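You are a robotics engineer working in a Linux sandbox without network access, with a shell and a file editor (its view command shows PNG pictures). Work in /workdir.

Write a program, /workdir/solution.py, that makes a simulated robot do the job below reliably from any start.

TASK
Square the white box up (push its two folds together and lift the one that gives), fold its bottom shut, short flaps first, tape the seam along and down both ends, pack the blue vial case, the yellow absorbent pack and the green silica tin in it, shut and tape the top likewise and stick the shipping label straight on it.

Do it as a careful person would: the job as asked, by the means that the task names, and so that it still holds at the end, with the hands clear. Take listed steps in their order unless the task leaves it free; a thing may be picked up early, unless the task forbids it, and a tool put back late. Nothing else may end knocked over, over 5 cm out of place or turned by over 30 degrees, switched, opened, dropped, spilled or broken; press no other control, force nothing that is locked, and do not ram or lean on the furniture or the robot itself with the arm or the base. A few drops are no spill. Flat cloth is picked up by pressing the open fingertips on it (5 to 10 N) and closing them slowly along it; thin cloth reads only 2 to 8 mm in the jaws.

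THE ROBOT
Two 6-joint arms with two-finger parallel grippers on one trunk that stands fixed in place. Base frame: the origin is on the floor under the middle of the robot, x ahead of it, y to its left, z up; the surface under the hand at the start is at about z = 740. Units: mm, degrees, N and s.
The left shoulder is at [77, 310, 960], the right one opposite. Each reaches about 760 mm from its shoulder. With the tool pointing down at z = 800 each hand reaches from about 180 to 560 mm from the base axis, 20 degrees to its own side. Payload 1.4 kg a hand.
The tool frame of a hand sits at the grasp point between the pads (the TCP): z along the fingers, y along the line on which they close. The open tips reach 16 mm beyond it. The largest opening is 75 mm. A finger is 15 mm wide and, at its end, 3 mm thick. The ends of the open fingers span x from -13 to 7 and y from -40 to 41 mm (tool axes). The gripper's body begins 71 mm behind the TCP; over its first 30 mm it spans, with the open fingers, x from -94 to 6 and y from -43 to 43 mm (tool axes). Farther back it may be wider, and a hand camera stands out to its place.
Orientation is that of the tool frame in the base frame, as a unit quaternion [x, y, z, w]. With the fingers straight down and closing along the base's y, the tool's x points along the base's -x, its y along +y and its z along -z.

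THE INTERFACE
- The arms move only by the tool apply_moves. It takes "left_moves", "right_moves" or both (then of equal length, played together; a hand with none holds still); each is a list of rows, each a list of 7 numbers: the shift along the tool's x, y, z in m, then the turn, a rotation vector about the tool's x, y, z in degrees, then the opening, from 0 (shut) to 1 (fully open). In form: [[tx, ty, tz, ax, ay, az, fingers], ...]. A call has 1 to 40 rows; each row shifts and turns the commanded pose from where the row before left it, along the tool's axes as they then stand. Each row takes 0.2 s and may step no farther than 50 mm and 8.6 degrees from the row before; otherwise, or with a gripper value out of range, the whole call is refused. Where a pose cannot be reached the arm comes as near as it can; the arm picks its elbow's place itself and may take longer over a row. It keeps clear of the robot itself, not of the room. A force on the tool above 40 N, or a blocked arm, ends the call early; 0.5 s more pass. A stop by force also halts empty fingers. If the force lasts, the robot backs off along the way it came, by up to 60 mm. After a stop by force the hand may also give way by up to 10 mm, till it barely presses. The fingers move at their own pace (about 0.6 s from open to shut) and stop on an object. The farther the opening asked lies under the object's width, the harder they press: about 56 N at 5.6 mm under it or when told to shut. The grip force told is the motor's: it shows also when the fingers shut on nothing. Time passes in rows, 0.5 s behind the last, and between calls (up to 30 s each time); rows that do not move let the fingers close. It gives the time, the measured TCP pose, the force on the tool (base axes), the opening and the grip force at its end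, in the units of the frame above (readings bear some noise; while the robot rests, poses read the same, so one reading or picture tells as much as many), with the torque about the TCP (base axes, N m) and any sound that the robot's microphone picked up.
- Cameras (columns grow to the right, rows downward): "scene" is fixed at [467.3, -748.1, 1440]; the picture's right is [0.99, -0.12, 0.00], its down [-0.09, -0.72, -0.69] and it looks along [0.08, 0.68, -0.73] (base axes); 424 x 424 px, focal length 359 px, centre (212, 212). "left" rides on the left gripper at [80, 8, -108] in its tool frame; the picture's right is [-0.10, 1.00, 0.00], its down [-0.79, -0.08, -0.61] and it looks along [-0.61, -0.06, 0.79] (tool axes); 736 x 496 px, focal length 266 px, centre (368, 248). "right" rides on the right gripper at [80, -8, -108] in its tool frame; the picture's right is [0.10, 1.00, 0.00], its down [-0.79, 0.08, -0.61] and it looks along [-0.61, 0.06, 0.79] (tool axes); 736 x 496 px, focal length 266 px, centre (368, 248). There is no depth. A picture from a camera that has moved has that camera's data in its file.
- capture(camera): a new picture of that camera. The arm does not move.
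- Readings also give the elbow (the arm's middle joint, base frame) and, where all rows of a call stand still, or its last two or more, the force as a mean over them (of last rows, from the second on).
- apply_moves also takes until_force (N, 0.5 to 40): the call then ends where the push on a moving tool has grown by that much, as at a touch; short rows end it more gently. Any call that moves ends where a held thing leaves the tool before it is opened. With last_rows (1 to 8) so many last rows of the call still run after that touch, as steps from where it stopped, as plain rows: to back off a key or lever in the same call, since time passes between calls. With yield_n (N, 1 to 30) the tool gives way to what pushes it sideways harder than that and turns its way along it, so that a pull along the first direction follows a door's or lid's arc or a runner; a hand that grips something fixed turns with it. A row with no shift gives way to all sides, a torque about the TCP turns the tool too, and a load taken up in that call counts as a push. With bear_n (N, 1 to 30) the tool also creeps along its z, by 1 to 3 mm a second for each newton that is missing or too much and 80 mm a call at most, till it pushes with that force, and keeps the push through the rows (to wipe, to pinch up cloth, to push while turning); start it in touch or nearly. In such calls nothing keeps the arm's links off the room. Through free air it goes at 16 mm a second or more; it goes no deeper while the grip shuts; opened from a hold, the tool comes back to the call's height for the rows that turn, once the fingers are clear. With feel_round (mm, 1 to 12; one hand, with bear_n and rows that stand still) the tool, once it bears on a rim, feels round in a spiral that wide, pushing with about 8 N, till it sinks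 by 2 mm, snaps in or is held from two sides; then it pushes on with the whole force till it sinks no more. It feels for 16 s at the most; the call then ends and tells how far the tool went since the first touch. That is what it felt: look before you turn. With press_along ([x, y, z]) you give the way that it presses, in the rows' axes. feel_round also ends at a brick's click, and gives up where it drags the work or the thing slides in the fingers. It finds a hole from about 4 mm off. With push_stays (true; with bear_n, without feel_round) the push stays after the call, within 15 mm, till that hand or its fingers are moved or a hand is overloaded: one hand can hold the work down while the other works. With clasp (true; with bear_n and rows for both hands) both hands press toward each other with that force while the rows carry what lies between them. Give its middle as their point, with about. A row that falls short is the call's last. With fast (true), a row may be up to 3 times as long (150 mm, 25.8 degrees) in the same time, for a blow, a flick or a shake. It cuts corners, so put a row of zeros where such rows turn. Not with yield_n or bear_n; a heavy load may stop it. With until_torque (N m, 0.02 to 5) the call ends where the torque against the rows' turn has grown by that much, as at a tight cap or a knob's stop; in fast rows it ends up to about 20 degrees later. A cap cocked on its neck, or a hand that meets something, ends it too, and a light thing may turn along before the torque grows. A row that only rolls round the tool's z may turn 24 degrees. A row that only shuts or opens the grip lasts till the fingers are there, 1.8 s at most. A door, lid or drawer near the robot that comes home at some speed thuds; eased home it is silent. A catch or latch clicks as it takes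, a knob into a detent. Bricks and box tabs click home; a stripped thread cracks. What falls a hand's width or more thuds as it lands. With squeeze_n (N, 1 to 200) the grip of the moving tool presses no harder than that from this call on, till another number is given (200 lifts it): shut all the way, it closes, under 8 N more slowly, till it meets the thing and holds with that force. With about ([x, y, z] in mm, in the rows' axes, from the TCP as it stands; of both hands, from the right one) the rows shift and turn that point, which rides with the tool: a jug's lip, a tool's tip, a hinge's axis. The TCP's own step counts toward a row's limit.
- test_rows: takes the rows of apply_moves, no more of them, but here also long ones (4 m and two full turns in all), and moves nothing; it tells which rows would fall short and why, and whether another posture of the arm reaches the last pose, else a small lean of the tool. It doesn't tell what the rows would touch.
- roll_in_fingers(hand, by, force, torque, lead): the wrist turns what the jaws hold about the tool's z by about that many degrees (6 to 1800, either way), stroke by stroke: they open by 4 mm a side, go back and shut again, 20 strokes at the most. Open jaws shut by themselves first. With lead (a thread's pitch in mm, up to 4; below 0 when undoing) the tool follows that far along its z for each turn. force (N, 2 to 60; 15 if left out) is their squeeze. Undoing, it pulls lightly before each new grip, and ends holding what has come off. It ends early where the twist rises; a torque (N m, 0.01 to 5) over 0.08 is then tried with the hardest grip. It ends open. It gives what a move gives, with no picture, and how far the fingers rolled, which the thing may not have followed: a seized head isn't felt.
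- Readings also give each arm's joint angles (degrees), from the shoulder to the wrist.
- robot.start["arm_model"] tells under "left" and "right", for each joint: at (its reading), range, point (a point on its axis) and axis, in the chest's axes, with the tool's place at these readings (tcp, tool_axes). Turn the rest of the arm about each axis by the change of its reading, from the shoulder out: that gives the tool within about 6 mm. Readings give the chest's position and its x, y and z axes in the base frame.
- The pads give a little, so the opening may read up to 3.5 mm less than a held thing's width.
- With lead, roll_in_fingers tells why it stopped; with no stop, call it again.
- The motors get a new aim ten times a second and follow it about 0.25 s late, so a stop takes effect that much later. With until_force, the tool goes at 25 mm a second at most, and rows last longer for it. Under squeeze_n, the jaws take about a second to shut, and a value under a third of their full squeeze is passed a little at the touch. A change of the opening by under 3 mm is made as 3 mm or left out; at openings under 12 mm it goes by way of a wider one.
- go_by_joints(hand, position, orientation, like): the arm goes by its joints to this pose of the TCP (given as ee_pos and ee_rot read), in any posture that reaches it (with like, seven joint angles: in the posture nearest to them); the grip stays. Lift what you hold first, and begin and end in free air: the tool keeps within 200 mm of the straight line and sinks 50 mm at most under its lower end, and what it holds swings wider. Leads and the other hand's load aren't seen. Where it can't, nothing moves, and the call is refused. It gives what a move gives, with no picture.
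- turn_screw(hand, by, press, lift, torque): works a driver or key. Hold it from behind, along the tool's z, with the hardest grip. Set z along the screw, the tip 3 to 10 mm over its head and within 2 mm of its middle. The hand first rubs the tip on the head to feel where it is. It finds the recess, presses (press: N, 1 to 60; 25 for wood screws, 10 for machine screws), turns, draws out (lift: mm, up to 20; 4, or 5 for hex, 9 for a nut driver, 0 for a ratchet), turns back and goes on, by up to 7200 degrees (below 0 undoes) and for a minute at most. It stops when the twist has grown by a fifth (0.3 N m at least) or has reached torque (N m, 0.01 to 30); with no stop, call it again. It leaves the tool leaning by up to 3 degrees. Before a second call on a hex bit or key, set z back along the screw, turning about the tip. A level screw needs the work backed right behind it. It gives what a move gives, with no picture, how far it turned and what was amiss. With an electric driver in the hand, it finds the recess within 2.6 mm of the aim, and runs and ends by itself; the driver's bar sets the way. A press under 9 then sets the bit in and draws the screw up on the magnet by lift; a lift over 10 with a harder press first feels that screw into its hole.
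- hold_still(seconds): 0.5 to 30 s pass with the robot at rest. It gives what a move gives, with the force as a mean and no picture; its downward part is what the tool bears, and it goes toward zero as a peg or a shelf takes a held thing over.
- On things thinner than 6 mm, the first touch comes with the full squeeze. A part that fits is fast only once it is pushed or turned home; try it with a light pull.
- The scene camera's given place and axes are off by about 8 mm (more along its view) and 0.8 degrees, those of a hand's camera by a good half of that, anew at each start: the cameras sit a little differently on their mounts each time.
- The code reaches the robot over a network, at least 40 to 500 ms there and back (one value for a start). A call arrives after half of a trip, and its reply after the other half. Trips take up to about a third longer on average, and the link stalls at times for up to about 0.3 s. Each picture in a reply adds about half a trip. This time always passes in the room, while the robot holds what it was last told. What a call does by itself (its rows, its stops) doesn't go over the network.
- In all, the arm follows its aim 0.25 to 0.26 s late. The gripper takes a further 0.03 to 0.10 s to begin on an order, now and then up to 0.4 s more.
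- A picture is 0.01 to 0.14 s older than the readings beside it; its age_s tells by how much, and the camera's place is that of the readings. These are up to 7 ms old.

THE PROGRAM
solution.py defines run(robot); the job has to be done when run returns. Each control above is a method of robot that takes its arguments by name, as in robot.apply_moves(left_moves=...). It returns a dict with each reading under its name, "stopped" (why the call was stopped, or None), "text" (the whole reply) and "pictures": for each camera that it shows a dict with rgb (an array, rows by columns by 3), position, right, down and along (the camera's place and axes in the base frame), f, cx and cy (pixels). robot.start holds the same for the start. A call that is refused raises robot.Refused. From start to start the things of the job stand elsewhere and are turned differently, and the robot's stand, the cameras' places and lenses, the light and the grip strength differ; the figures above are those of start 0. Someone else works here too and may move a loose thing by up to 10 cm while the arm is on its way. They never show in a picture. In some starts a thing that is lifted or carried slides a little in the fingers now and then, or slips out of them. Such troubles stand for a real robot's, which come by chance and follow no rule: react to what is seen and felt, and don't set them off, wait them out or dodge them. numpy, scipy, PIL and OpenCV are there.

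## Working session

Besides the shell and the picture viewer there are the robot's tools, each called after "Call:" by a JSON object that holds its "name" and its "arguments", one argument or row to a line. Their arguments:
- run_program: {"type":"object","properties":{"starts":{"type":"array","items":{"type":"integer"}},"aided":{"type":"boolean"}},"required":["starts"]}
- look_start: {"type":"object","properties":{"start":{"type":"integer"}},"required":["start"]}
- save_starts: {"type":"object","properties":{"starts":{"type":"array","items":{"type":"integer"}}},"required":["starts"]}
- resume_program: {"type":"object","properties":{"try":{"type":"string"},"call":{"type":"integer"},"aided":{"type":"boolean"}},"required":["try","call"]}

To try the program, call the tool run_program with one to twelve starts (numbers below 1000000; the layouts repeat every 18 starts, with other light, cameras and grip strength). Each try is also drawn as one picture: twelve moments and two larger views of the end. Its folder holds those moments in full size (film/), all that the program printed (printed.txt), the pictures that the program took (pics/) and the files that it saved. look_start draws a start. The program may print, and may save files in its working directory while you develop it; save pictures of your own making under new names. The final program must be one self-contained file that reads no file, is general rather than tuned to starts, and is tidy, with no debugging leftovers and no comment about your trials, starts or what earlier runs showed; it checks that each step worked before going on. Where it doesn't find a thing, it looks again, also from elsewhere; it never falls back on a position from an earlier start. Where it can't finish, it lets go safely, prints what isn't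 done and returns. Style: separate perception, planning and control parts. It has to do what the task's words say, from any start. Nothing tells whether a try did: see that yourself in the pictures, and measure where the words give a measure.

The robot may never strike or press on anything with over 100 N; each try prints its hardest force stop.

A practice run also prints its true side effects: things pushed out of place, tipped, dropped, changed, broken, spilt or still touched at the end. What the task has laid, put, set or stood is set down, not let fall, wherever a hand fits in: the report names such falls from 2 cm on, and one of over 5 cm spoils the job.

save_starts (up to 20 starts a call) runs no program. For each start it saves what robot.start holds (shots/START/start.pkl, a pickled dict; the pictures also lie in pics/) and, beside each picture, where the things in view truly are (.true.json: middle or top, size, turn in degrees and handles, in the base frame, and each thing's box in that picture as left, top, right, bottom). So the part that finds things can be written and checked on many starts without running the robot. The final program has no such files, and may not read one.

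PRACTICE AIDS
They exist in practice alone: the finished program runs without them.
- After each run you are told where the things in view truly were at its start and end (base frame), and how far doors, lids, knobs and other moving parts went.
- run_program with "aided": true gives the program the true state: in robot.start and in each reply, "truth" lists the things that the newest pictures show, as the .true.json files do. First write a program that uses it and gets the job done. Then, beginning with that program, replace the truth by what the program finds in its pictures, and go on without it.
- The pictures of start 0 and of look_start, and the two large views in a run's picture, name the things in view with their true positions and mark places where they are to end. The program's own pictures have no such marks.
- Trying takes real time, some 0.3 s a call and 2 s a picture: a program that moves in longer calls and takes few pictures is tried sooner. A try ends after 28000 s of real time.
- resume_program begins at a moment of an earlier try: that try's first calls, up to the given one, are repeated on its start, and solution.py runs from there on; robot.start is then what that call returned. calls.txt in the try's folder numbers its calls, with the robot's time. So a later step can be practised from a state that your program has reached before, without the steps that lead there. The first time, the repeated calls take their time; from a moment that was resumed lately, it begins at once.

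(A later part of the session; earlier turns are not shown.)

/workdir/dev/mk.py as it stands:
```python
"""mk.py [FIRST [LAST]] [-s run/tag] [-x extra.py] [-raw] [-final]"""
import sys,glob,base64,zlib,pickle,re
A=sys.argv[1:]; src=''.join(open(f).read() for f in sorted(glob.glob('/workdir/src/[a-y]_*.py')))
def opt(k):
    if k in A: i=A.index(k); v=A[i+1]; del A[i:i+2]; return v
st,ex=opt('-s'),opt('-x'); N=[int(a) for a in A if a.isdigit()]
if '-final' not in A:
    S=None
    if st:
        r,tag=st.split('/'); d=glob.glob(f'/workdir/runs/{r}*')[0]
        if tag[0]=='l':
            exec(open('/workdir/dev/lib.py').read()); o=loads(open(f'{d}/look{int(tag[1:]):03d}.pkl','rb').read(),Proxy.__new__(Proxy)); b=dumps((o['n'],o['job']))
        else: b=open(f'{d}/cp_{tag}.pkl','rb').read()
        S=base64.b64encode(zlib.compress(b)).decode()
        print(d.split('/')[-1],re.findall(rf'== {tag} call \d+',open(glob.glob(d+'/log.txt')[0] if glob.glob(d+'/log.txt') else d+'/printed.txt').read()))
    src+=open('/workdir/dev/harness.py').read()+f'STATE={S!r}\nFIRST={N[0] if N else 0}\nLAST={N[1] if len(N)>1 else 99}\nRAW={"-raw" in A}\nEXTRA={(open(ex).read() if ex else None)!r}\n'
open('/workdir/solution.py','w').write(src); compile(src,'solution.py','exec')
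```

View /workdir/v/a.png

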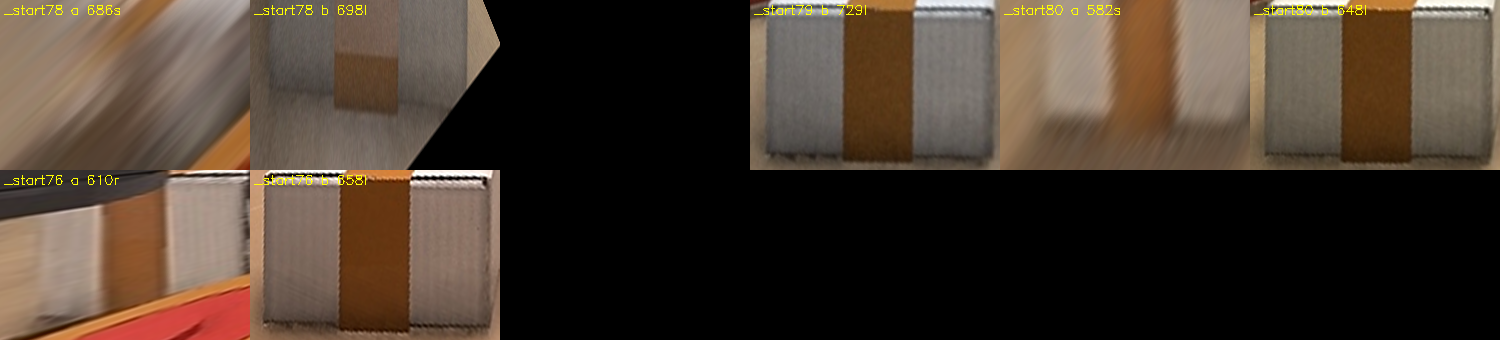

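```bash
cd /workdir && python dev/mk.py -final && wc solution.py && head -40 solution.py && grep -n -E "truth|open\(|pickle|savez|imwrite" solution.py; python -c "import solution"
```

```text
  2965  15922 137379 solution.py
"""Sets up a flat carton, packs it, tapes it shut and labels it, with two arms.

The parts are: geometry, models of the things, perception, planning, control and the job.
Lengths are in mm, angles in degrees and forces in N, in the robot's base frame.
"""
from collections import namedtuple
from contextlib import suppress
from dataclasses import dataclass, replace
from functools import cached_property, lru_cache, partial
from itertools import accumulate, combinations, product

import cv2
import numpy as np
from scipy.spatial.distance import cdist
from scipy.spatial.transform import Rotation


class Trouble(Exception):
    """A step cannot be done, or did not work."""


class NoRoom(Trouble):
    """No way of doing a step is within reach and clear of all else."""


# ======================================================================================
# Geometry
# ======================================================================================

def vec(*values):
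    return np.array(values, float)


ZERO, UP, EYE = vec(0, 0, 0), vec(0, 0, 1), np.eye(3)
TABLE = 740.0


def unit(v):
    v = np.asarray(v, float)
    return v / np.linalg.norm(v, axis=-1, keepdims=True)
1272:    def is_open(self, a, b):
1277:            way = [self.start, self.goal] if self.is_open(self.start, self.goal) else self._search(tries)
1323:            at = next((k for k in ahead if self.is_open(way[at], way[k])), at + 1)
```

Call:
{"name": "run_program", "arguments": {
  "starts": [86,87,88,89,90,91,92,93,94,95],
  "aided": false
}}

```text
start 86: the program ran to its end; ended at 1555 s after 769 calls; force stops 0; side effects: none; picture: runs/133_start86/film.png
truly, at the start (base frame, mm): white box middle [455.0, -44.0, 742.0], turned -83.0 degrees; blue vial case middle [514.0, 340.0, 759.0], turned 24.0 degrees; white box inside top [410.0, -49.0, 818.0], turned -83.0 degrees; yellow absorbent pack middle [352.0, 200.0, 755.0], turned -90.0 degrees; green silica tin middle [313.0, -319.0, 758.0], turned -84.0 degrees; shipping label middle [446.0, 176.0, 815.0], turned -99.0 degrees; label feeder middle [471.0, 172.0, 777.0], turned -99.0 degrees; white box front bottom flap middle [366.0, -55.0, 742.0], turned to 0.0 degrees (shut 90.0, open 0.0); white box left bottom flap middle [366.0, -19.0, 748.0], turned to 0.0 degrees (shut 90.0, open 0.0); white box back bottom flap middle [384.0, -203.0, 751.0], turned to 0.0 degrees (shut 90.0, open 0.0); white box left wall middle [451.0, -9.0, 748.0], turned to 2.0 degrees (shut 90.0, open 0.0); white box right bottom flap middle [392.0, -238.0, 744.0], turned to -0.0 degrees (shut 90.0, open 0.0); white box back wall middle [472.0, -193.0, 751.0], turned to 178.0 degrees (shut 90.0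, open 0.0); white box right wall middle [476.0, -228.0, 744.0], turned to 2.0 degrees (shut 90.0, open 0.0); white box left top flap middle [535.0, 1.0, 748.0], turned to 0.0 degrees (shut 90.0, open 0.0); white box front top flap middle [543.0, -34.0, 742.0], turned to 0.0 degrees (shut 90.0, open 0.0)
truly, at the end (base frame, mm): white box middle [531.0, -108.0, 792.0], turned -59.0 degrees; shipping label middle [436.0, -165.0, 845.0], turned -150.0 degrees; white box back top flap middle [433.0, -168.0, 843.0], turned to 90.3 degrees (shut 90.0, open 0.0); white box back wall middle [400.0, -188.0, 792.0], turned to 90.7 degrees (shut 90.0, open 0.0); white box left top flap middle [428.0, -84.0, 839.0], turned to 89.9 degrees (shut 90.0, open 0.0); white box right top flap middle [503.0, -212.0, 839.0], turned to 89.9 degrees (shut 90.0, open 0.0); white box front top flap middle [498.0, -128.0, 843.0], turned to 90.2 degrees (shut 90.0, open 0.0); label feeder middle [472.0, 172.0, 777.0], turned -99.0 degrees; white box left wall middle [408.0, -52.0, 792.0], turned to 89.3 degrees (shut 90.0, open 0.0); white box back bottom flap middle [433.0, -168.0, 742.0], turned to 90.0 degrees (shut 90.0, open 0.0); white box right wall middle [522.0, -244.0, 792.0], turned to 89.3 degrees (shut 90.0, open 0.0); red tape gun middle [561.0, -463.0, 769.0], turned -7.0 degrees
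truly, parts that move: white box front bottom flap turns from 90 (shut) to 0 (open) degrees: 0 at the start, 0 to 90.3 on the way, 90 at the end; white box left bottom flap turns from 90 (shut) to 0 (open) degrees: 0 at the start, -0.5 to 148.9 on the way, 89.7 at the end; white box back bottom flap turns from 90 (shut) to 0 (open) degrees: 0 at the start, -1.4 to 90.3 on the way, 90 at the end; white box left wall turns from 90 (shut) to 0 (open) degrees: 2 at the start, 2 to 104.2 on the way, 89.3 at the end; white box right bottom flap turns from 90 (shut) to 0 (open) degrees: -0 at the start, -0.2 to 135.4 on the way, 89.7 at the end; white box back wall turns from 90 (shut) to 0 (open) degrees: 178 at the start, 75.8 to 178 on the way, 90.7 at the end; white box right wall turns from 90 (shut) to 0 (open) degrees: 2 at the start, 2 to 104.2 on the way, 89.3 at the end; white box left top flap turns from 90 (shut) to 0 (open) degrees: 0 at the start, -1.5 to 149 on the way, 89.9 at the end
A try failed, as a move was stopped: stopped in row 6 (right hand): the held thing left the tool; the commanded pose is now the measured one.
A try failed, as a move was stopped: stopped in row 6 (right hand): the held thing left the tool; the commanded pose is now the measured one.
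A try failed, as a move was stopped: stopped in row 8 (right hand): the held thing left the tool; the commanded pose is now the measured one.
The box is packed, taped and labelled.

start 87: the program ran to its end; ended at 1519 s after 654 calls; force stops 0; side effects: none; picture: runs/133_start87/film.png
truly, at the start (base frame, mm): white box middle [445.0, 125.0, 742.0], turned -90.0 degrees; blue vial case middle [632.0, 219.0, 759.0], turned 148.0 degrees; white box inside top [400.0, 125.0, 818.0], turned -90.0 degrees; yellow absorbent pack middle [339.0, 291.0, 755.0], turned -93.0 degrees; green silica tin middle [350.0, -215.0, 758.0], turned -90.0 degrees; shipping label middle [565.0, 390.0, 815.0], turned -90.0 degrees; white box back bottom flap middle [356.0, -25.0, 751.0], turned to 0.0 degrees (shut 90.0, open 0.0); white box right bottom flap middle [360.0, -60.0, 744.0], turned to -0.0 degrees (shut 90.0, open 0.0); white box left bottom flap middle [360.0, 160.0, 748.0], turned to 0.0 degrees (shut 90.0, open 0.0); white box back wall middle [445.0, -25.0, 751.0], turned to 178.0 degrees (shut 90.0, open 0.0); white box right wall middle [445.0, -60.0, 744.0], turned to 2.0 degrees (shut 90.0, open 0.0); white box front bottom flap middle [356.0, 125.0, 742.0], turned to 0.0 degrees (shut 90.0, open 0.0); white box left wall middle [445.0, 160.0, 748.0], turned to 2.0 degrees (shut 90.0, open 0.0); white box back top flap middle [534.0, -25.0, 751.0], turned to 0.0 degrees (shut 90.0, open 0.0); white box right top flap middle [530.0, -60.0, 744.0], turned to -0.0 degrees (shut 90.0, open 0.0); white box left top flap middle [530.0, 160.0, 748.0], turned to 0.0 degrees (shut 90.0, open 0.0)
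truly, at the end (base frame, mm): white box middle [566.0, -61.0, 792.0], turned -37.0 degrees; shipping label middle [501.0, -147.0, 845.0], turned -128.0 degrees; white box back top flap middle [499.0, -155.0, 843.0], turned to 90.3 degrees (shut 90.0, open 0.0); white box left top flap middle [462.0, -79.0, 839.0], turned to 89.9 degrees (shut 90.0, open 0.0); white box back wall middle [476.0, -186.0, 792.0], turned to 91.3 degrees (shut 90.0, open 0.0); white box left wall middle [431.0, -57.0, 792.0], turned to 88.7 degrees (shut 90.0, open 0.0); red tape gun middle [477.0, -299.0, 769.0], turned 10.0 degrees; white box front top flap middle [543.0, -91.0, 843.0], turned to 90.2 degrees (shut 90.0, open 0.0); white box right top flap middle [580.0, -168.0, 839.0], turned to 90.0 degrees (shut 90.0, open 0.0); white box right wall middle [611.0, -190.0, 792.0], turned to 88.7 degrees (shut 90.0, open 0.0); label feeder middle [591.0, 390.0, 777.0], turned -90.0 degrees
truly, parts that move: white box back bottom flap turns from 90 (shut) to 0 (open) degrees: 0 at the start, -1.4 to 90.3 on the way, 90 at the end; white box right bottom flap turns from 90 (shut) to 0 (open) degrees: -0 at the start, -0.4 to 134.2 on the way, 89.7 at the end; white box left bottom flap turns from 90 (shut) to 0 (open) degrees: 0 at the start, -0.2 to 152 on the way, 89.7 at the end; white box back wall turns from 90 (shut) to 0 (open) degrees: 178 at the start, 75.4 to 178 on the way, 91.3 at the end; white box right wall turns from 90 (shut) to 0 (open) degrees: 2 at the start, 2 to 90.9 on the way, 88.7 at the end; white box front bottom flap turns from 90 (shut) to 0 (open) degrees: 0 at the start, 0 to 90.3 on the way, 90 at the end; white box left wall turns from 90 (shut) to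 0 (open) degrees: 2 at the start, 2 to 104.6 on the way, 88.7 at the end; white box back top flap turns from 90 (shut) to 0 (open) degrees: 0 at the start, -0.1 to 90.3 on the way, 90.3 at the end
The box is packed, taped and labelled.

start 88: the program ran to its end; ended at 1275 s after 675 calls; force stops 0; side effects: none; picture: runs/133_start88/film.png
truly, at the start (base frame, mm): white box middle [489.0, -75.0, 742.0], turned -107.0 degrees; blue vial case middle [437.0, 341.0, 759.0], turned -73.0 degrees; white box inside top [447.0, -62.0, 818.0], turned -107.0 degrees; yellow absorbent pack middle [385.0, 146.0, 755.0], turned 150.0 degrees; green silica tin middle [390.0, -367.0, 758.0], turned -58.0 degrees; shipping label middle [706.0, 212.0, 815.0], turned -106.0 degrees; white box back bottom flap middle [360.0, -193.0, 751.0], turned to 0.0 degrees (shut 90.0, open 0.0); white box front bottom flap middle [404.0, -49.0, 742.0], turned to 0.0 degrees (shut 90.0, open 0.0); white box left bottom flap middle [419.0, -17.0, 748.0], turned to 0.0 degrees (shut 90.0, open 0.0); white box right bottom flap middle [354.0, -227.0, 744.0], turned to -0.0 degrees (shut 90.0, open 0.0); white box back wall middle [445.0, -219.0, 751.0], turned to 178.0 degrees (shut 90.0, open 0.0); white box left wall middle [500.0, -42.0, 748.0], turned to 2.0 degrees (shut 90.0, open 0.0); white box right wall middle [435.0, -252.0, 744.0], turned to 2.0 degrees (shut 90.0, open 0.0); white box back top flap middle [530.0, -245.0, 751.0], turned to 0.0 degrees (shut 90.0, open 0.0); white box front top flap middle [574.0, -102.0, 742.0], turned to 0.0 degrees (shut 90.0, open 0.0); white box left top flap middle [581.0, -67.0, 748.0], turned to 0.0 degrees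 (shut 90.0, open 0.0)
truly, at the end (base frame, mm): white box middle [546.0, -128.0, 792.0], turned -46.0 degrees; shipping label middle [468.0, -204.0, 845.0], turned -136.0 degrees; white box back top flap middle [465.0, -210.0, 843.0], turned to 90.3 degrees (shut 90.0, open 0.0); white box left top flap middle [441.0, -129.0, 839.0], turned to 90.0 degrees (shut 90.0, open 0.0); white box back wall middle [438.0, -236.0, 792.0], turned to 91.0 degrees (shut 90.0, open 0.0); white box left wall middle [414.0, -102.0, 792.0], turned to 89.0 degrees (shut 90.0, open 0.0); white box front top flap middle [519.0, -154.0, 843.0], turned to 90.3 degrees (shut 90.0, open 0.0); white box right top flap middle [543.0, -235.0, 839.0], turned to 90.0 degrees (shut 90.0, open 0.0); white box back bottom flap middle [465.0, -210.0, 742.0], turned to 90.0 degrees (shut 90.0, open 0.0); white box right wall middle [570.0, -262.0, 792.0], turned to 89.0 degrees (shut 90.0, open 0.0)
truly, parts that move: white box back bottom flap turns from 90 (shut) to 0 (open) degrees: 0 at the start, -1.1 to 90.3 on the way, 90 at the end; white box front bottom flap turns from 90 (shut) to 0 (open) degrees: 0 at the start, 0 to 90.3 on the way, 90 at the end; white box left bottom flap turns from 90 (shut) to 0 (open) degrees: 0 at the start, -1.3 to 151.9 on the way, 89.7 at the end; white box right bottom flap turns from 90 (shut) to 0 (open) degrees: -0 at the start, -0.6 to 132.8 on the way, 89.7 at the end; white box back wall turns from 90 (shut) to 0 (open) degrees: 178 at the start, 72.7 to 178 on the way, 91 at the end; white box left wall turns from 90 (shut) to 0 (open) degrees: 2 at the start, 2 to 107.3 on the way, 89 at the end; white box right wall turns from 90 (shut) to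 0 (open) degrees: 2 at the start, 2 to 107.4 on the way, 89 at the end; white box back top flap turns from 90 (shut) to 0 (open) degrees: 0 at the start, 0 to 90.3 on the way, 90.3 at the end
The box is packed, taped and labelled.

start 89: the program ran to its end; ended at 1591 s after 922 calls; force stops 0; side effects: none; picture: runs/133_start89/film.png
truly, at the start (base frame, mm): white box middle [447.0, -57.0, 742.0], turned -103.0 degrees; blue vial case middle [435.0, 223.0, 759.0], turned -177.0 degrees; white box inside top [404.0, -47.0, 818.0], turned -103.0 degrees; yellow absorbent pack middle [318.0, 228.0, 755.0], turned -69.0 degrees; green silica tin middle [348.0, -351.0, 758.0], turned -92.0 degrees; shipping label middle [570.0, 182.0, 815.0], turned -77.0 degrees; white box back bottom flap middle [328.0, -183.0, 751.0], turned to 0.0 degrees (shut 90.0, open 0.0); white box back wall middle [414.0, -203.0, 751.0], turned to 178.0 degrees (shut 90.0, open 0.0); white box right bottom flap middle [324.0, -219.0, 744.0], turned to -0.0 degrees (shut 90.0, open 0.0); white box right wall middle [407.0, -237.0, 744.0], turned to 2.0 degrees (shut 90.0, open 0.0); white box front bottom flap middle [361.0, -37.0, 742.0], turned to 0.0 degrees (shut 90.0, open 0.0); white box back top flap middle [501.0, -222.0, 751.0], turned to 0.0 degrees (shut 90.0, open 0.0); white box right top flap middle [490.0, -256.0, 744.0], turned to -0.0 degrees (shut 90.0, open 0.0); white box left bottom flap middle [372.0, -4.0, 748.0], turned to 0.0 degrees (shut 90.0, open 0.0); white box left wall middle [455.0, -22.0, 748.0], turned to 2.0 degrees (shut 90.0, open 0.0); white box front top flap middle [534.0, -76.0, 742.0], turned to 0.0 degrees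 (shut 90.0, open 0.0)
truly, at the end (base frame, mm): shipping label middle [619.0, 93.0, 740.0], turned 103.0 degrees; white box back top flap middle [476.0, -195.0, 843.0], turned to 90.3 degrees (shut 90.0, open 0.0); white box left top flap middle [452.0, -114.0, 839.0], turned to 90.0 degrees (shut 90.0, open 0.0); white box back wall middle [449.0, -222.0, 792.0], turned to 91.0 degrees (shut 90.0, open 0.0); white box left wall middle [424.0, -87.0, 792.0], turned to 89.0 degrees (shut 90.0, open 0.0); white box front top flap middle [530.0, -139.0, 843.0], turned to 90.3 degrees (shut 90.0, open 0.0); white box right top flap middle [554.0, -220.0, 839.0], turned to 90.0 degrees (shut 90.0, open 0.0); white box back bottom flap middle [476.0, -195.0, 742.0], turned to 90.0 degrees (shut 90.0, open 0.0); white box right wall middle [581.0, -247.0, 792.0], turned to 89.0 degrees (shut 90.0, open 0.0); label feeder middle [595.0, 188.0, 777.0], turned -77.0 degrees; red tape gun middle [546.0, -431.0, 769.0], turned 4.0 degrees
truly, parts that move: white box back bottom flap turns from 90 (shut) to 0 (open) degrees: 0 at the start, -1.5 to 90.3 on the way, 90 at the end; white box back wall turns from 90 (shut) to 0 (open) degrees: 178 at the start, 75.9 to 178 on the way, 91 at the end; white box right bottom flap turns from 90 (shut) to 0 (open) degrees: -0 at the start, -0 to 133.9 on the way, 89.7 at the end; white box right wall turns from 90 (shut) to 0 (open) degrees: 2 at the start, 2 to 104.1 on the way, 89 at the end; white box front bottom flap turns from 90 (shut) to 0 (open) degrees: 0 at the start, -1.5 to 90.3 on the way, 90 at the end; white box back top flap turns from 90 (shut) to 0 (open) degrees: 0 at the start, -1.3 to 90.3 on the way, 90.3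 at the end; white box right top flap turns from 90 (shut) to 0 (open) degrees: -0 at the start, -2.1 to 134 on the way, 90 at the end; white box left bottom flap turns from 90 (shut) to 0 (open) degrees: 0 at the start, -0.8 to 151.1 on the way, 89.7 at the end
A try failed, as a move was stopped: stopped in row 7 (left hand): the held thing left the tool; the commanded pose is now the measured one.
A try failed, as the blue vial case is not in the fingers.
A try failed, as the label feeder is not to be seen.
A try failed, as the label feeder is not to be seen.
A try failed, as the label feeder is not to be seen.
A try failed, as the label feeder is not to be seen.
A try failed, as the label feeder is not to be seen.
A try failed, as the label feeder is not to be seen.
A try failed, as the label feeder is not to be seen.
Giving up, as 7 tries in a row failed. Not done: stick the label on.

start 90: the program ran to its end; ended at 1574 s after 683 calls; force stops 0; side effects: none; picture: runs/133_start90/film.png
truly, at the start (base frame, mm): white box middle [494.0, -88.0, 742.0], turned -62.0 degrees; blue vial case middle [515.0, 113.0, 759.0], turned 126.0 degrees; white box inside top [455.0, -109.0, 818.0], turned -62.0 degrees; yellow absorbent pack middle [463.0, 281.0, 755.0], turned 157.0 degrees; green silica tin middle [442.0, -369.0, 758.0], turned -77.0 degrees; shipping label middle [638.0, 187.0, 815.0], turned -85.0 degrees; white box left bottom flap middle [402.0, -97.0, 748.0], turned to 0.0 degrees (shut 90.0, open 0.0); white box front bottom flap middle [416.0, -130.0, 742.0], turned to 0.0 degrees (shut 90.0, open 0.0); white box left wall middle [477.0, -57.0, 748.0], turned to 2.0 degrees (shut 90.0, open 0.0); white box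 back bottom flap middle [487.0, -262.0, 751.0], turned to 0.0 degrees (shut 90.0, open 0.0); white box back wall middle [565.0, -220.0, 751.0], turned to 178.0 degrees (shut 90.0, open 0.0); white box left top flap middle [552.0, -17.0, 748.0], turned to 0.0 degrees (shut 90.0, open 0.0); white box front top flap middle [572.0, -46.0, 742.0], turned to 0.0 degrees (shut 90.0, open 0.0); white box back top flap middle [643.0, -178.0, 751.0], turned to 0.0 degrees (shut 90.0, open 0.0)
truly, at the end (base frame, mm): white box middle [551.0, -100.0, 792.0], turned -47.0 degrees; shipping label middle [480.0, -177.0, 845.0], turned -135.0 degrees; white box back top flap middle [469.0, -181.0, 843.0], turned to 90.3 degrees (shut 90.0, open 0.0); white box left top flap middle [446.0, -99.0, 839.0], turned to 90.0 degrees (shut 90.0, open 0.0); white box back wall middle [441.0, -207.0, 792.0], turned to 91.1 degrees (shut 90.0, open 0.0); white box left wall middle [420.0, -72.0, 792.0], turned to 88.9 degrees (shut 90.0, open 0.0); white box front top flap middle [523.0, -126.0, 843.0], turned to 90.2 degrees (shut 90.0, open 0.0); white box right top flap middle [546.0, -208.0, 839.0], turned to 90.0 degrees (shut 90.0, open 0.0); white box back bottom flap middle [469.0, -181.0, 742.0], turned to 90.0 degrees (shut 90.0, open 0.0); white box right wall middle [572.0, -235.0, 792.0], turned to 88.9 degrees (shut 90.0, open 0.0); label feeder middle [664.0, 189.0, 777.0], turned -85.0 degrees
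truly, parts that move: white box left bottom flap turns from 90 (shut) to 0 (open) degrees: 0 at the start, -0.1 to 148.7 on the way, 89.7 at the end; white box front bottom flap turns from 90 (shut) to 0 (open) degrees: 0 at the start, -0.6 to 90.3 on the way, 90 at the end; white box left wall turns from 90 (shut) to 0 (open) degrees: 2 at the start, 2 to 102.6 on the way, 88.9 at the end; white box back bottom flap turns from 90 (shut) to 0 (open) degrees: 0 at the start, -1.4 to 90.3 on the way, 90 at the end; white box back wall turns from 90 (shut) to 0 (open) degrees: 178 at the start, 77.4 to 178 on the way, 91.1 at the end; white box left top flap turns from 90 (shut) to 0 (open) degrees: 0 at the start, -1.3 to 149.9 on the way, 90 at the end; white box front top flap turns from 90 (shut) to 0 (open) degrees: 0 at the start, -5.5 to 90.3 on the way, 90.2 at the end; white box back top flap turns from 90 (shut) to 0 (open) degrees: 0 at the start, -1.4 to 90.3 on the way, 90.3 at the end
The box is packed, taped and labelled.

start 91: the program ran to its end; ended at 1354 s after 694 calls; force stops 0; side effects: none; picture: runs/133_start91/film.png
truly, at the start (base frame, mm): white box middle [521.0, 4.0, 742.0], turned -98.0 degrees; blue vial case middle [455.0, 374.0, 759.0], turned 42.0 degrees; white box inside top [477.0, 10.0, 818.0], turned -98.0 degrees; yellow absorbent pack middle [450.0, 214.0, 755.0], turned -142.0 degrees; green silica tin middle [444.0, -349.0, 758.0], turned -124.0 degrees; shipping label middle [738.0, 274.0, 815.0], turned -89.0 degrees; white box back bottom flap middle [413.0, -132.0, 751.0], turned to 0.0 degrees (shut 90.0, open 0.0); white box right bottom flap middle [412.0, -168.0, 744.0], turned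 to -0.0 degrees (shut 90.0, open 0.0); white box front bottom flap middle [433.0, 16.0, 742.0], turned to 0.0 degrees (shut 90.0, open 0.0); white box left bottom flap middle [442.0, 50.0, 748.0], turned to 0.0 degrees (shut 90.0, open 0.0); white box back wall middle [501.0, -144.0, 751.0], turned to 178.0 degrees (shut 90.0, open 0.0); white box right wall middle [496.0, -179.0, 744.0], turned to 2.0 degrees (shut 90.0, open 0.0); white box left wall middle [526.0, 39.0, 748.0], turned to 2.0 degrees (shut 90.0, open 0.0); white box back top flap middle [589.0, -156.0, 751.0], turned to 0.0 degrees (shut 90.0, open 0.0); white box front top flap middle [609.0, -8.0, 742.0], turned to 0.0 degrees (shut 90.0, open 0.0); white box left top flap middle [610.0, 27.0, 748.0], turned to 0.0 degrees (shut 90.0, open 0.0)
truly, at the end (base frame, mm): white box middle [549.0, -116.0, 792.0], turned -48.0 degrees; shipping label middle [471.0, -188.0, 845.0], turned -138.0 degrees; white box back top flap middle [464.0, -194.0, 843.0], turned to 90.3 degrees (shut 90.0, open 0.0); white box left top flap middle [444.0, -112.0, 839.0], turned to 90.0 degrees (shut 90.0, open 0.0); white box back wall middle [436.0, -220.0, 792.0], turned to 91.1 degrees (shut 90.0, open 0.0); white box left wall middle [418.0, -84.0, 792.0], turned to 88.9 degrees (shut 90.0, open 0.0); white box front top flap middle [520.0, -141.0, 843.0], turned to 90.3 degrees (shut 90.0, open 0.0); white box right top flap middle [541.0, -223.0, 839.0], turned to 90.0 degrees (shut 90.0, open 0.0); white box back bottom flap middle [464.0, -194.0, 742.0], turned to 90.0 degrees (shut 90.0, open 0.0); white box right wall middle [566.0, -251.0, 792.0], turned to 88.9 degrees (shut 90.0, open 0.0)
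truly, parts that move: white box back bottom flap turns from 90 (shut) to 0 (open) degrees: 0 at the start, -0.2 to 90.3 on the way, 90 at the end; white box right bottom flap turns from 90 (shut) to 0 (open) degrees: -0 at the start, -0.7 to 133.8 on the way, 89.7 at the end; white box front bottom flap turns from 90 (shut) to 0 (open) degrees: 0 at the start, 0 to 90.3 on the way, 90 at the end; white box left bottom flap turns from 90 (shut) to 0 (open) degrees: 0 at the start, -0.6 to 149.4 on the way, 89.7 at the end; white box back wall turns from 90 (shut) to 0 (open) degrees: 178 at the start, 73.5 to 178 on the way, 91.1 at the end; white box right wall turns from 90 (shut) to 0 (open) degrees: 2 at the start, 2 to 106.5 on the way, 88.9 at the end; white box left wall turns from 90 (shut) to 0 (open) degrees: 2 at the start, 2 to 106.5 on the way, 88.9 at the end; white box back top flap turns from 90 (shut) to 0 (open) degrees: 0 at the start, -0.2 to 90.3 on the way, 90.3 at the end
The box is packed, taped and labelled.

start 92: the program ran to its end; ended at 1457 s after 663 calls; force stops 0; side effects: none; picture: runs/133_start92/film.png
truly, at the start (base frame, mm): white box middle [479.0, -13.0, 742.0], turned -67.0 degrees; blue vial case middle [423.0, 171.0, 759.0], turned 1.0 degrees; white box inside top [437.0, -30.0, 818.0], turned -67.0 degrees; yellow absorbent pack middle [462.0, 286.0, 755.0], turned 118.0 degrees; green silica tin middle [464.0, -350.0, 758.0], turned -80.0 degrees; shipping label middle [583.0, 311.0, 815.0], turned -76.0 degrees; white box left bottom flap middle [387.0, -13.0, 748.0], turned to 0.0 degrees (shut 90.0, open 0.0); white box front bottom flap middle [397.0, -47.0, 742.0], turned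 to 0.0 degrees (shut 90.0, open 0.0); white box back bottom flap middle [454.0, -185.0, 751.0], turned to 0.0 degrees (shut 90.0, open 0.0); white box left wall middle [465.0, 20.0, 748.0], turned to 2.0 degrees (shut 90.0, open 0.0); white box back wall middle [536.0, -151.0, 751.0], turned to 178.0 degrees (shut 90.0, open 0.0); white box left top flap middle [544.0, 52.0, 748.0], turned to 0.0 degrees (shut 90.0, open 0.0); white box front top flap middle [561.0, 21.0, 742.0], turned to 0.0 degrees (shut 90.0, open 0.0); white box back top flap middle [618.0, -117.0, 751.0], turned to 0.0 degrees (shut 90.0, open 0.0); label feeder middle [609.0, 317.0, 777.0], turned -76.0 degrees
truly, at the end (base frame, mm): white box middle [552.0, -104.0, 792.0], turned -46.0 degrees; shipping label middle [476.0, -180.0, 845.0], turned -136.0 degrees; white box back top flap middle [471.0, -187.0, 843.0], turned to 90.3 degrees (shut 90.0, open 0.0); white box left top flap middle [447.0, -105.0, 839.0], turned to 90.0 degrees (shut 90.0, open 0.0); white box back wall middle [443.0, -213.0, 792.0], turned to 91.3 degrees (shut 90.0, open 0.0); white box left wall middle [420.0, -78.0, 792.0], turned to 88.7 degrees (shut 90.0, open 0.0); white box front top flap middle [524.0, -131.0, 843.0], turned to 90.2 degrees (shut 90.0, open 0.0); white box right top flap middle [548.0, -212.0, 839.0], turned to 90.0 degrees (shut 90.0, open 0.0); white box back bottom flap middle [471.0, -187.0, 742.0], turned to 90.0 degrees (shut 90.0, open 0.0); white box right wall middle [575.0, -240.0, 792.0], turned to 88.7 degrees (shut 90.0, open 0.0); label feeder middle [609.0, 317.0, 777.0], turned -76.0 degrees; red tape gun middle [518.0, -475.0, 769.0], turned 6.0 degrees
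truly, parts that move: white box left bottom flap turns from 90 (shut) to 0 (open) degrees: 0 at the start, -1.3 to 153.3 on the way, 89.7 at the end; white box front bottom flap turns from 90 (shut) to 0 (open) degrees: 0 at the start, -1.5 to 90.3 on the way, 90 at the end; white box back bottom flap turns from 90 (shut) to 0 (open) degrees: 0 at the start, -1.5 to 90.3 on the way, 90 at the end; white box left wall turns from 90 (shut) to 0 (open) degrees: 2 at the start, 2 to 103.3 on the way, 88.7 at the end; white box back wall turns from 90 (shut) to 0 (open) degrees: 178 at the start, 76.7 to 178 on the way, 91.3 at the end; white box left top flap turns from 90 (shut) to 0 (open) degrees: 0 at the start, -1.5 to 150.3 on the way, 90 at the end; white box front top flap turns from 90 (shut) to 0 (open) degrees: 0 at the start, -6.3 to 90.3 on the way, 90.2 at the end; white box back top flap turns from 90 (shut) to 0 (open) degrees: 0 at the start, 0 to 90.3 on the way, 90.3 at the end
The box is packed, taped and labelled.

start 93: the program ran to its end; ended at 1377 s after 672 calls; force stops 0; side effects: none; picture: runs/133_start93/film.png
truly, at the start (base frame, mm): white box middle [479.0, 126.0, 742.0], turned -80.0 degrees; blue vial case middle [466.0, 339.0, 759.0], turned 81.0 degrees; white box inside top [435.0, 119.0, 818.0], turned -80.0 degrees; yellow absorbent pack middle [543.0, 507.0, 755.0], turned -157.0 degrees; green silica tin middle [482.0, -202.0, 758.0], turned -80.0 degrees; shipping label middle [663.0, 347.0, 815.0], turned -121.0 degrees; white box left bottom flap middle [389.0, 146.0, 748.0], turned to 0.0 degrees (shut 90.0, open 0.0); white box left wall middle [473.0, 161.0, 748.0], turned to 2.0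 degrees (shut 90.0, open 0.0); white box back bottom flap middle [418.0, -37.0, 751.0], turned to 0.0 degrees (shut 90.0, open 0.0); white box front bottom flap middle [391.0, 111.0, 742.0], turned to 0.0 degrees (shut 90.0, open 0.0); white box right bottom flap middle [428.0, -71.0, 744.0], turned to -0.0 degrees (shut 90.0, open 0.0); white box left top flap middle [556.0, 176.0, 748.0], turned to 0.0 degrees (shut 90.0, open 0.0); white box front top flap middle [566.0, 142.0, 742.0], turned to 0.0 degrees (shut 90.0, open 0.0); white box back wall middle [505.0, -21.0, 751.0], turned to 178.0 degrees (shut 90.0, open 0.0); white box right wall middle [512.0, -56.0, 744.0], turned to 2.0 degrees (shut 90.0, open 0.0); label feeder middle [685.0, 333.0, 777.0], turned -121.0 degrees
truly, at the end (base frame, mm): white box middle [558.0, -114.0, 792.0], turned -47.0 degrees; shipping label middle [478.0, -189.0, 845.0], turned -137.0 degrees; white box back top flap middle [474.0, -194.0, 843.0], turned to 90.2 degrees (shut 90.0, open 0.0); white box left top flap middle [452.0, -112.0, 839.0], turned to 89.9 degrees (shut 90.0, open 0.0); white box back wall middle [446.0, -220.0, 792.0], turned to 90.6 degrees (shut 90.0, open 0.0); white box left wall middle [426.0, -85.0, 792.0], turned to 89.4 degrees (shut 90.0, open 0.0); white box front top flap middle [530.0, -140.0, 843.0], turned to 90.3 degrees (shut 90.0, open 0.0); white box right top flap middle [552.0, -221.0, 839.0], turned to 89.9 degrees (shut 90.0, open 0.0); white box back bottom flap middle [474.0, -194.0, 742.0], turned to 90.0 degrees (shut 90.0, open 0.0); white box right wall middle [578.0, -249.0, 792.0], turned to 89.4 degrees (shut 90.0, open 0.0)
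truly, parts that move: white box left bottom flap turns from 90 (shut) to 0 (open) degrees: 0 at the start, -0.6 to 148.3 on the way, 89.7 at the end; white box left wall turns from 90 (shut) to 0 (open) degrees: 2 at the start, 2 to 105.4 on the way, 89.4 at the end; white box back bottom flap turns from 90 (shut) to 0 (open) degrees: 0 at the start, -1.4 to 90.3 on the way, 90 at the end; white box front bottom flap turns from 90 (shut) to 0 (open) degrees: 0 at the start, -1.2 to 90.3 on the way, 90 at the end; white box right bottom flap turns from 90 (shut) to 0 (open) degrees: -0 at the start, -0.6 to 132.3 on the way, 89.7 at the end; white box left top flap turns from 90 (shut) to 0 (open) degrees: 0 at the start, -1.4 to 148.4 on the way, 89.9 at the end; white box front top flap turns from 90 (shut) to 0 (open) degrees: 0 at the start, -6.4 to 90.3 on the way, 90.3 at the end; white box back wall turns from 90 (shut) to 0 (open) degrees: 178 at the start, 74.6 to 178 on the way, 90.6 at the end
The box is packed, taped and labelled.

start 94: the program ran to its end; ended at 1368 s after 677 calls; force stops 0; side effects: none; picture: runs/133_start94/film.png
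truly, at the start (base frame, mm): white box middle [495.0, -25.0, 742.0], turned -90.0 degrees; blue vial case middle [490.0, 277.0, 759.0], turned 91.0 degrees; white box inside top [450.0, -25.0, 818.0], turned -90.0 degrees; yellow absorbent pack middle [490.0, 149.0, 755.0], turned -100.0 degrees; green silica tin middle [400.0, -365.0, 758.0], turned -90.0 degrees; shipping label middle [615.0, 240.0, 815.0], turned -90.0 degrees; white box back bottom flap middle [406.0, -175.0, 751.0], turned to 0.0 degrees (shut 90.0, open 0.0); white box front bottom flap middle [406.0, -25.0, 742.0], turned to 0.0 degrees (shut 90.0, open 0.0); white box left bottom flap middle [410.0, 10.0, 748.0], turned to 0.0 degrees (shut 90.0, open 0.0); white box back wall middle [495.0, -175.0, 751.0], turned to 178.0 degrees (shut 90.0, open 0.0); white box left wall middle [495.0, 10.0, 748.0], turned to 2.0 degrees (shut 90.0, open 0.0); white box back top flap middle [584.0, -175.0, 751.0], turned to 0.0 degrees (shut 90.0, open 0.0); white box left top flap middle [580.0, 10.0, 748.0], turned to 0.0 degrees (shut 90.0, open 0.0); white box front top flap middle [584.0, -25.0, 742.0], turned to 0.0 degrees (shut 90.0, open 0.0)
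truly, at the end (base frame, mm): white box middle [545.0, -119.0, 792.0], turned -46.0 degrees; shipping label middle [468.0, -196.0, 845.0], turned -137.0 degrees; white box back top flap middle [465.0, -202.0, 843.0], turned to 90.3 degrees (shut 90.0, open 0.0); white box left top flap middle [441.0, -120.0, 839.0], turned to 90.0 degrees (shut 90.0, open 0.0); white box back wall middle [437.0, -228.0, 792.0], turned to 91.5 degrees (shut 90.0, open 0.0); white box left wall middle [414.0, -93.0, 792.0], turned to 88.5 degrees (shut 90.0, open 0.0); white box front top flap middle [518.0, -146.0, 843.0], turned to 90.3 degrees (shut 90.0, open 0.0); white box right top flap middle [542.0, -227.0, 839.0], turned to 90.0 degrees (shut 90.0, open 0.0); white box right wall middle [569.0, -254.0, 792.0], turned to 88.5 degrees (shut 90.0, open 0.0); red tape gun middle [529.0, -444.0, 769.0], turned 10.0 degrees; label feeder middle [641.0, 240.0, 777.0], turned -90.0 degrees
truly, parts that move: white box back bottom flap turns from 90 (shut) to 0 (open) degrees: 0 at the start, -0.7 to 90.3 on the way, 90 at the end; white box front bottom flap turns from 90 (shut) to 0 (open) degrees: 0 at the start, 0 to 90.3 on the way, 90 at the end; white box left bottom flap turns from 90 (shut) to 0 (open) degrees: 0 at the start, -1.7 to 153.3 on the way, 89.7 at the end; white box back wall turns from 90 (shut) to 0 (open) degrees: 178 at the start, 76.6 to 178 on the way, 91.5 at the end; white box left wall turns from 90 (shut) to 0 (open) degrees: 2 at the start, 2 to 103.4 on the way, 88.5 at the end; white box back top flap turns from 90 (shut) to 0 (open) degrees: 0 at the start, 0 to 90.3 on the way, 90.3 at the end; white box left top flap turns from 90 (shut) to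 0 (open) degrees: 0 at the start, -1.5 to 151.7 on the way, 90 at the end; white box front top flap turns from 90 (shut) to 0 (open) degrees: 0 at the start, -8 to 90.3 on the way, 90.3 at the end
A try failed, as the box has been moved.
The box is packed, taped and labelled.

start 95: the program ran to its end; ended at 1412 s after 672 calls; force stops 0; side effects: none; picture: runs/133_start95/film.png
truly, at the start (base frame, mm): white box middle [438.0, 32.0, 742.0], turned -107.0 degrees; blue vial case middle [534.0, 458.0, 759.0], turned 82.0 degrees; white box inside top [396.0, 45.0, 818.0], turned -107.0 degrees; yellow absorbent pack middle [338.0, 268.0, 755.0], turned 180.0 degrees; green silica tin middle [335.0, -242.0, 758.0], turned -113.0 degrees; shipping label middle [591.0, 262.0, 815.0], turned -60.0 degrees; white box back bottom flap middle [310.0, -86.0, 751.0], turned to 0.0 degrees (shut 90.0, open 0.0); white box left bottom flap middle [367.0, 90.0, 748.0], turned to 0.0 degrees (shut 90.0, open 0.0); white box back wall middle [395.0, -111.0, 751.0], turned to 178.0 degrees (shut 90.0, open 0.0); white box front bottom flap middle [353.0, 58.0, 742.0], turned to 0.0 degrees (shut 90.0, open 0.0); white box left wall middle [448.0, 66.0, 748.0], turned to 2.0 degrees (shut 90.0, open 0.0); white box back top flap middle [480.0, -137.0, 751.0], turned to 0.0 degrees (shut 90.0, open 0.0); label feeder middle [614.0, 275.0, 777.0], turned -60.0 degrees; white box left top flap middle [530.0, 42.0, 748.0], turned to 0.0 degrees (shut 90.0, open 0.0); white box front top flap middle [523.0, 7.0, 742.0], turned to 0.0 degrees (shut 90.0, open 0.0)
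truly, at the end (base frame, mm): white box middle [547.0, -9.0, 792.0], turned -63.0 degrees; shipping label middle [448.0, -59.0, 845.0], turned -152.0 degrees; white box back top flap middle [445.0, -62.0, 843.0], turned to 90.2 degrees (shut 90.0, open 0.0); white box back wall middle [411.0, -80.0, 792.0], turned to 90.7 degrees (shut 90.0, open 0.0); white box left top flap middle [446.0, 22.0, 839.0], turned to 89.9 degrees (shut 90.0, open 0.0); white box left wall middle [428.0, 56.0, 792.0], turned to 89.3 degrees (shut 90.0, open 0.0); white box right top flap middle [512.0, -110.0, 839.0], turned to 89.9 degrees (shut 90.0, open 0.0); white box right wall middle [529.0, -144.0, 792.0], turned to 89.3 degrees (shut 90.0, open 0.0); white box front top flap middle [513.0, -26.0, 843.0], turned to 90.2 degrees (shut 90.0, open 0.0); white box back bottom flap middle [445.0, -62.0, 742.0], turned to 90.0 degrees (shut 90.0, open 0.0); red tape gun middle [561.0, -342.0, 769.0], turned 14.0 degrees; label feeder middle [614.0, 275.0, 777.0], turned -60.0 degrees
truly, parts that move: white box back bottom flap turns from 90 (shut) to 0 (open) degrees: 0 at the start, -1.3 to 90.3 on the way, 90 at the end; white box left bottom flap turns from 90 (shut) to 0 (open) degrees: 0 at the start, -0.6 to 152 on the way, 89.7 at the end; white box back wall turns from 90 (shut) to 0 (open) degrees: 178 at the start, 75.4 to 178 on the way, 90.7 at the end; white box front bottom flap turns from 90 (shut) to 0 (open) degrees: 0 at the start, -1.4 to 90.3 on the way, 90 at the end; white box left wall turns from 90 (shut) to 0 (open) degrees: 2 at the start, 2 to 104.6 on the way, 89.3 at the end; white box back top flap turns from 90 (shut) to 0 (open) degrees: 0 at the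 start, 0 to 90.3 on the way, 90.2 at the end; white box left top flap turns from 90 (shut) to 0 (open) degrees: 0 at the start, -1.5 to 150.4 on the way, 89.9 at the end; white box front top flap turns from 90 (shut) to 0 (open) degrees: 0 at the start, -1.4 to 90.3 on the way, 90.2 at the end
The box is packed, taped and labelled.
```

View /workdir/runs/133_start89/film.png

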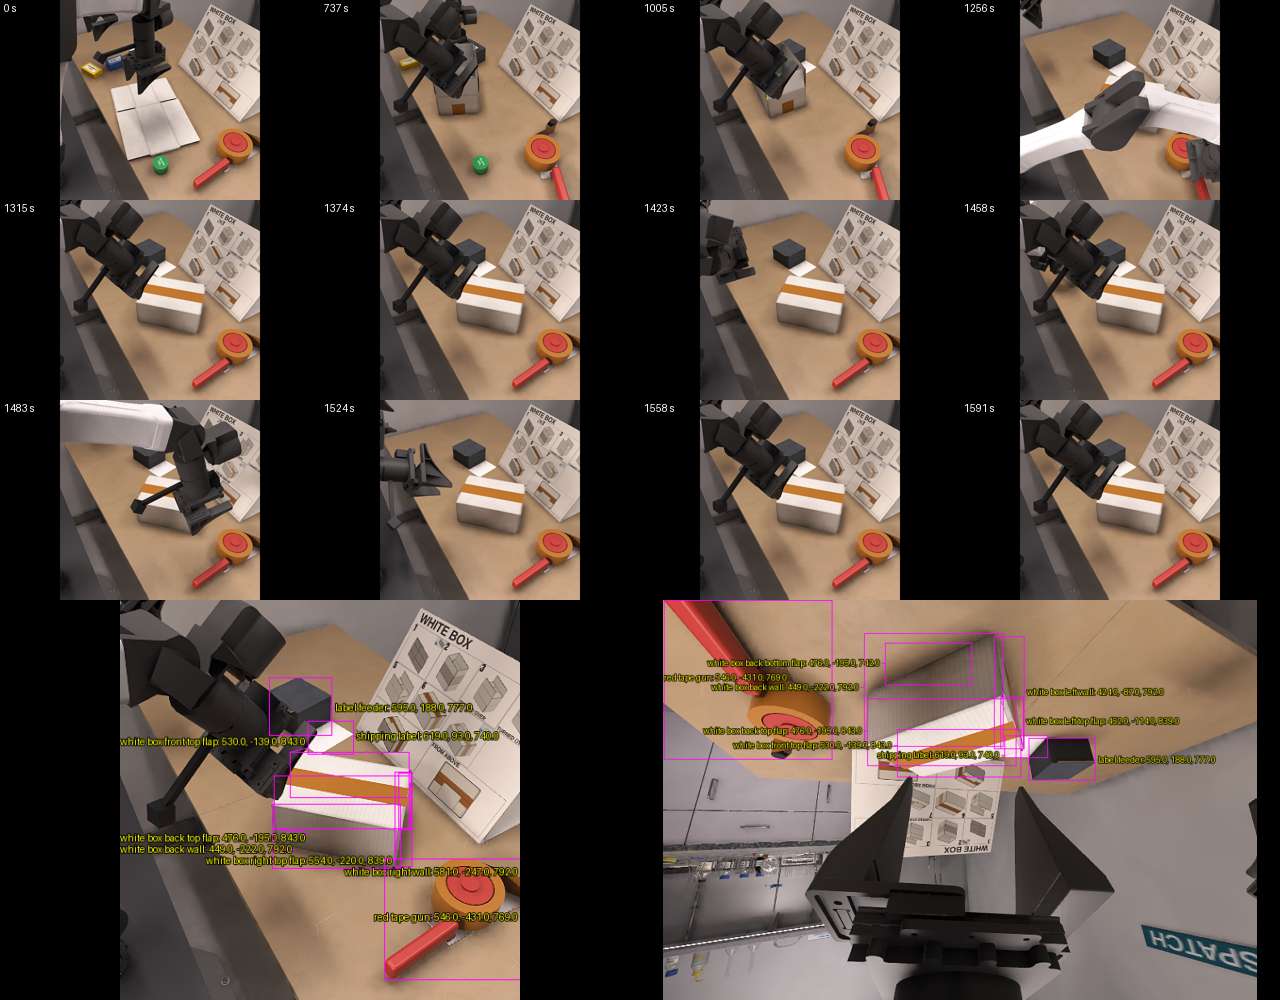

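```bash
cd /workdir && ls runs/133_start89 && ls runs/133_start89/pics | wc -l && tail -n 260 runs/133_start89/calls.txt | cut -c1-170 | head -150
```

```text
calls.txt
film
film.png
pics
printed.txt
solution.py
846
663 1226.4 s apply_moves
664 1235.2 s apply_moves
665 1238.2 s apply_moves
666 1239.2 s apply_moves
667 1241.3 s apply_moves
668 1241.3 s capture
669 1241.4 s capture
670 1241.5 s capture
671 1242.3 s capture
672 1242.4 s capture
673 1242.5 s capture
674 1243.9 s capture
675 1244.0 s capture
676 1244.0 s capture
677 1244.2 s capture
678 1244.3 s capture
679 1244.4 s capture
680 1250.9 s apply_moves
681 1251.6 s go_by_joints
682 1252.4 s go_by_joints
683 1252.5 s capture
684 1252.6 s capture
685 1252.7 s capture
686 1254.2 s apply_moves
687 1255.5 s apply_moves
688 1255.6 s capture
689 1255.7 s capture
690 1257.9 s apply_moves
691 1259.1 s apply_moves
692 1260.5 s apply_moves
693 1264.2 s apply_moves
694 1264.3 s capture
695 1264.4 s capture
696 1266.6 s apply_moves
697 1267.6 s apply_moves
698 1269.6 s apply_moves
699 1269.6 s capture
700 1269.7 s capture
701 1269.8 s capture
702 1275.5 s apply_moves
703 1276.3 s go_by_joints
704 1277.0 s go_by_joints
705 1277.1 s capture
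706 1277.2 s capture
707 1277.3 s capture
708 1283.1 s apply_moves
709 1283.2 s capture
710 1283.3 s capture
711 1283.4 s capture
712 1287.3 s apply_moves
713 1287.4 s capture
714 1287.5 s capture
715 1287.6 s capture
716 1295.4 s apply_moves
717 1295.5 s capture
718 1295.6 s capture
719 1295.7 s capture
720 1300.8 s apply_moves
721 1300.9 s capture
722 1301.0 s capture
723 1301.1 s capture
724 1304.2 s go_by_joints
725 1304.9 s go_by_joints
726 1305.9 s apply_moves
727 1308.5 s apply_moves
728 1309.4 s apply_moves
729 1312.0 s apply_moves
730 1314.3 s apply_moves
731 1314.3 s capture
732 1314.5 s capture
733 1314.5 s capture
734 1320.6 s apply_moves
735 1321.3 s go_by_joints
736 1322.1 s go_by_joints
737 1322.2 s capture
738 1322.3 s capture
739 1322.4 s capture
740 1328.5 s apply_moves
741 1328.5 s capture
742 1328.6 s capture
743 1328.7 s capture
744 1332.6 s apply_moves
745 1332.6 s capture
746 1332.7 s capture
747 1332.8 s capture
748 1340.6 s apply_moves
749 1340.7 s capture
750 1340.8 s capture
751 1340.9 s capture
752 1346.2 s apply_moves
753 1346.2 s capture
754 1346.3 s capture
755 1346.4 s capture
756 1349.5 s go_by_joints
757 1350.3 s go_by_joints
758 1351.3 s apply_moves
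759 1353.8 s apply_moves
760 1354.8 s apply_moves
761 1357.4 s apply_moves
762 1359.8 s apply_moves
763 1359.8 s capture
764 1359.9 s capture
765 1360.0 s capture
766 1366.0 s apply_moves
767 1366.8 s go_by_joints
768 1367.6 s go_by_joints
769 1367.7 s capture
770 1367.8 s capture
771 1367.8 s capture
772 1373.5 s apply_moves
773 1373.6 s capture
774 1373.7 s capture
775 1373.8 s capture
776 1377.7 s apply_moves
777 1377.8 s capture
778 1377.9 s capture
779 1378.0 s capture
780 1385.7 s apply_moves
781 1385.8 s capture
782 1385.8 s capture
783 1385.9 s capture
784 1391.2 s apply_moves
785 1391.3 s capture
786 1391.3 s capture
787 1391.5 s capture
788 1394.5 s go_by_joints
789 1395.2 s go_by_joints
790 1396.2 s apply_moves
791 1398.8 s apply_moves
792 1399.8 s apply_moves
793 1402.6 s apply_moves
794 1404.8 s apply_moves
795 1404.8 s capture
796 1404.9 s capture
797 1405.0 s capture
798 1411.1 s apply_moves
799 1411.8 s go_by_joints
800 1412.6 s go_by_joints
801 1412.7 s capture
802 1412.8 s capture
803 1412.9 s capture
804 1418.5 s apply_moves
805 1418.6 s capture
806 1418.7 s capture
807 1418.8 s capture
808 1422.6 s apply_moves
809 1422.6 s capture
810 1422.7 s capture
811 1422.8 s capture
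812 1430.5 s apply_moves
```

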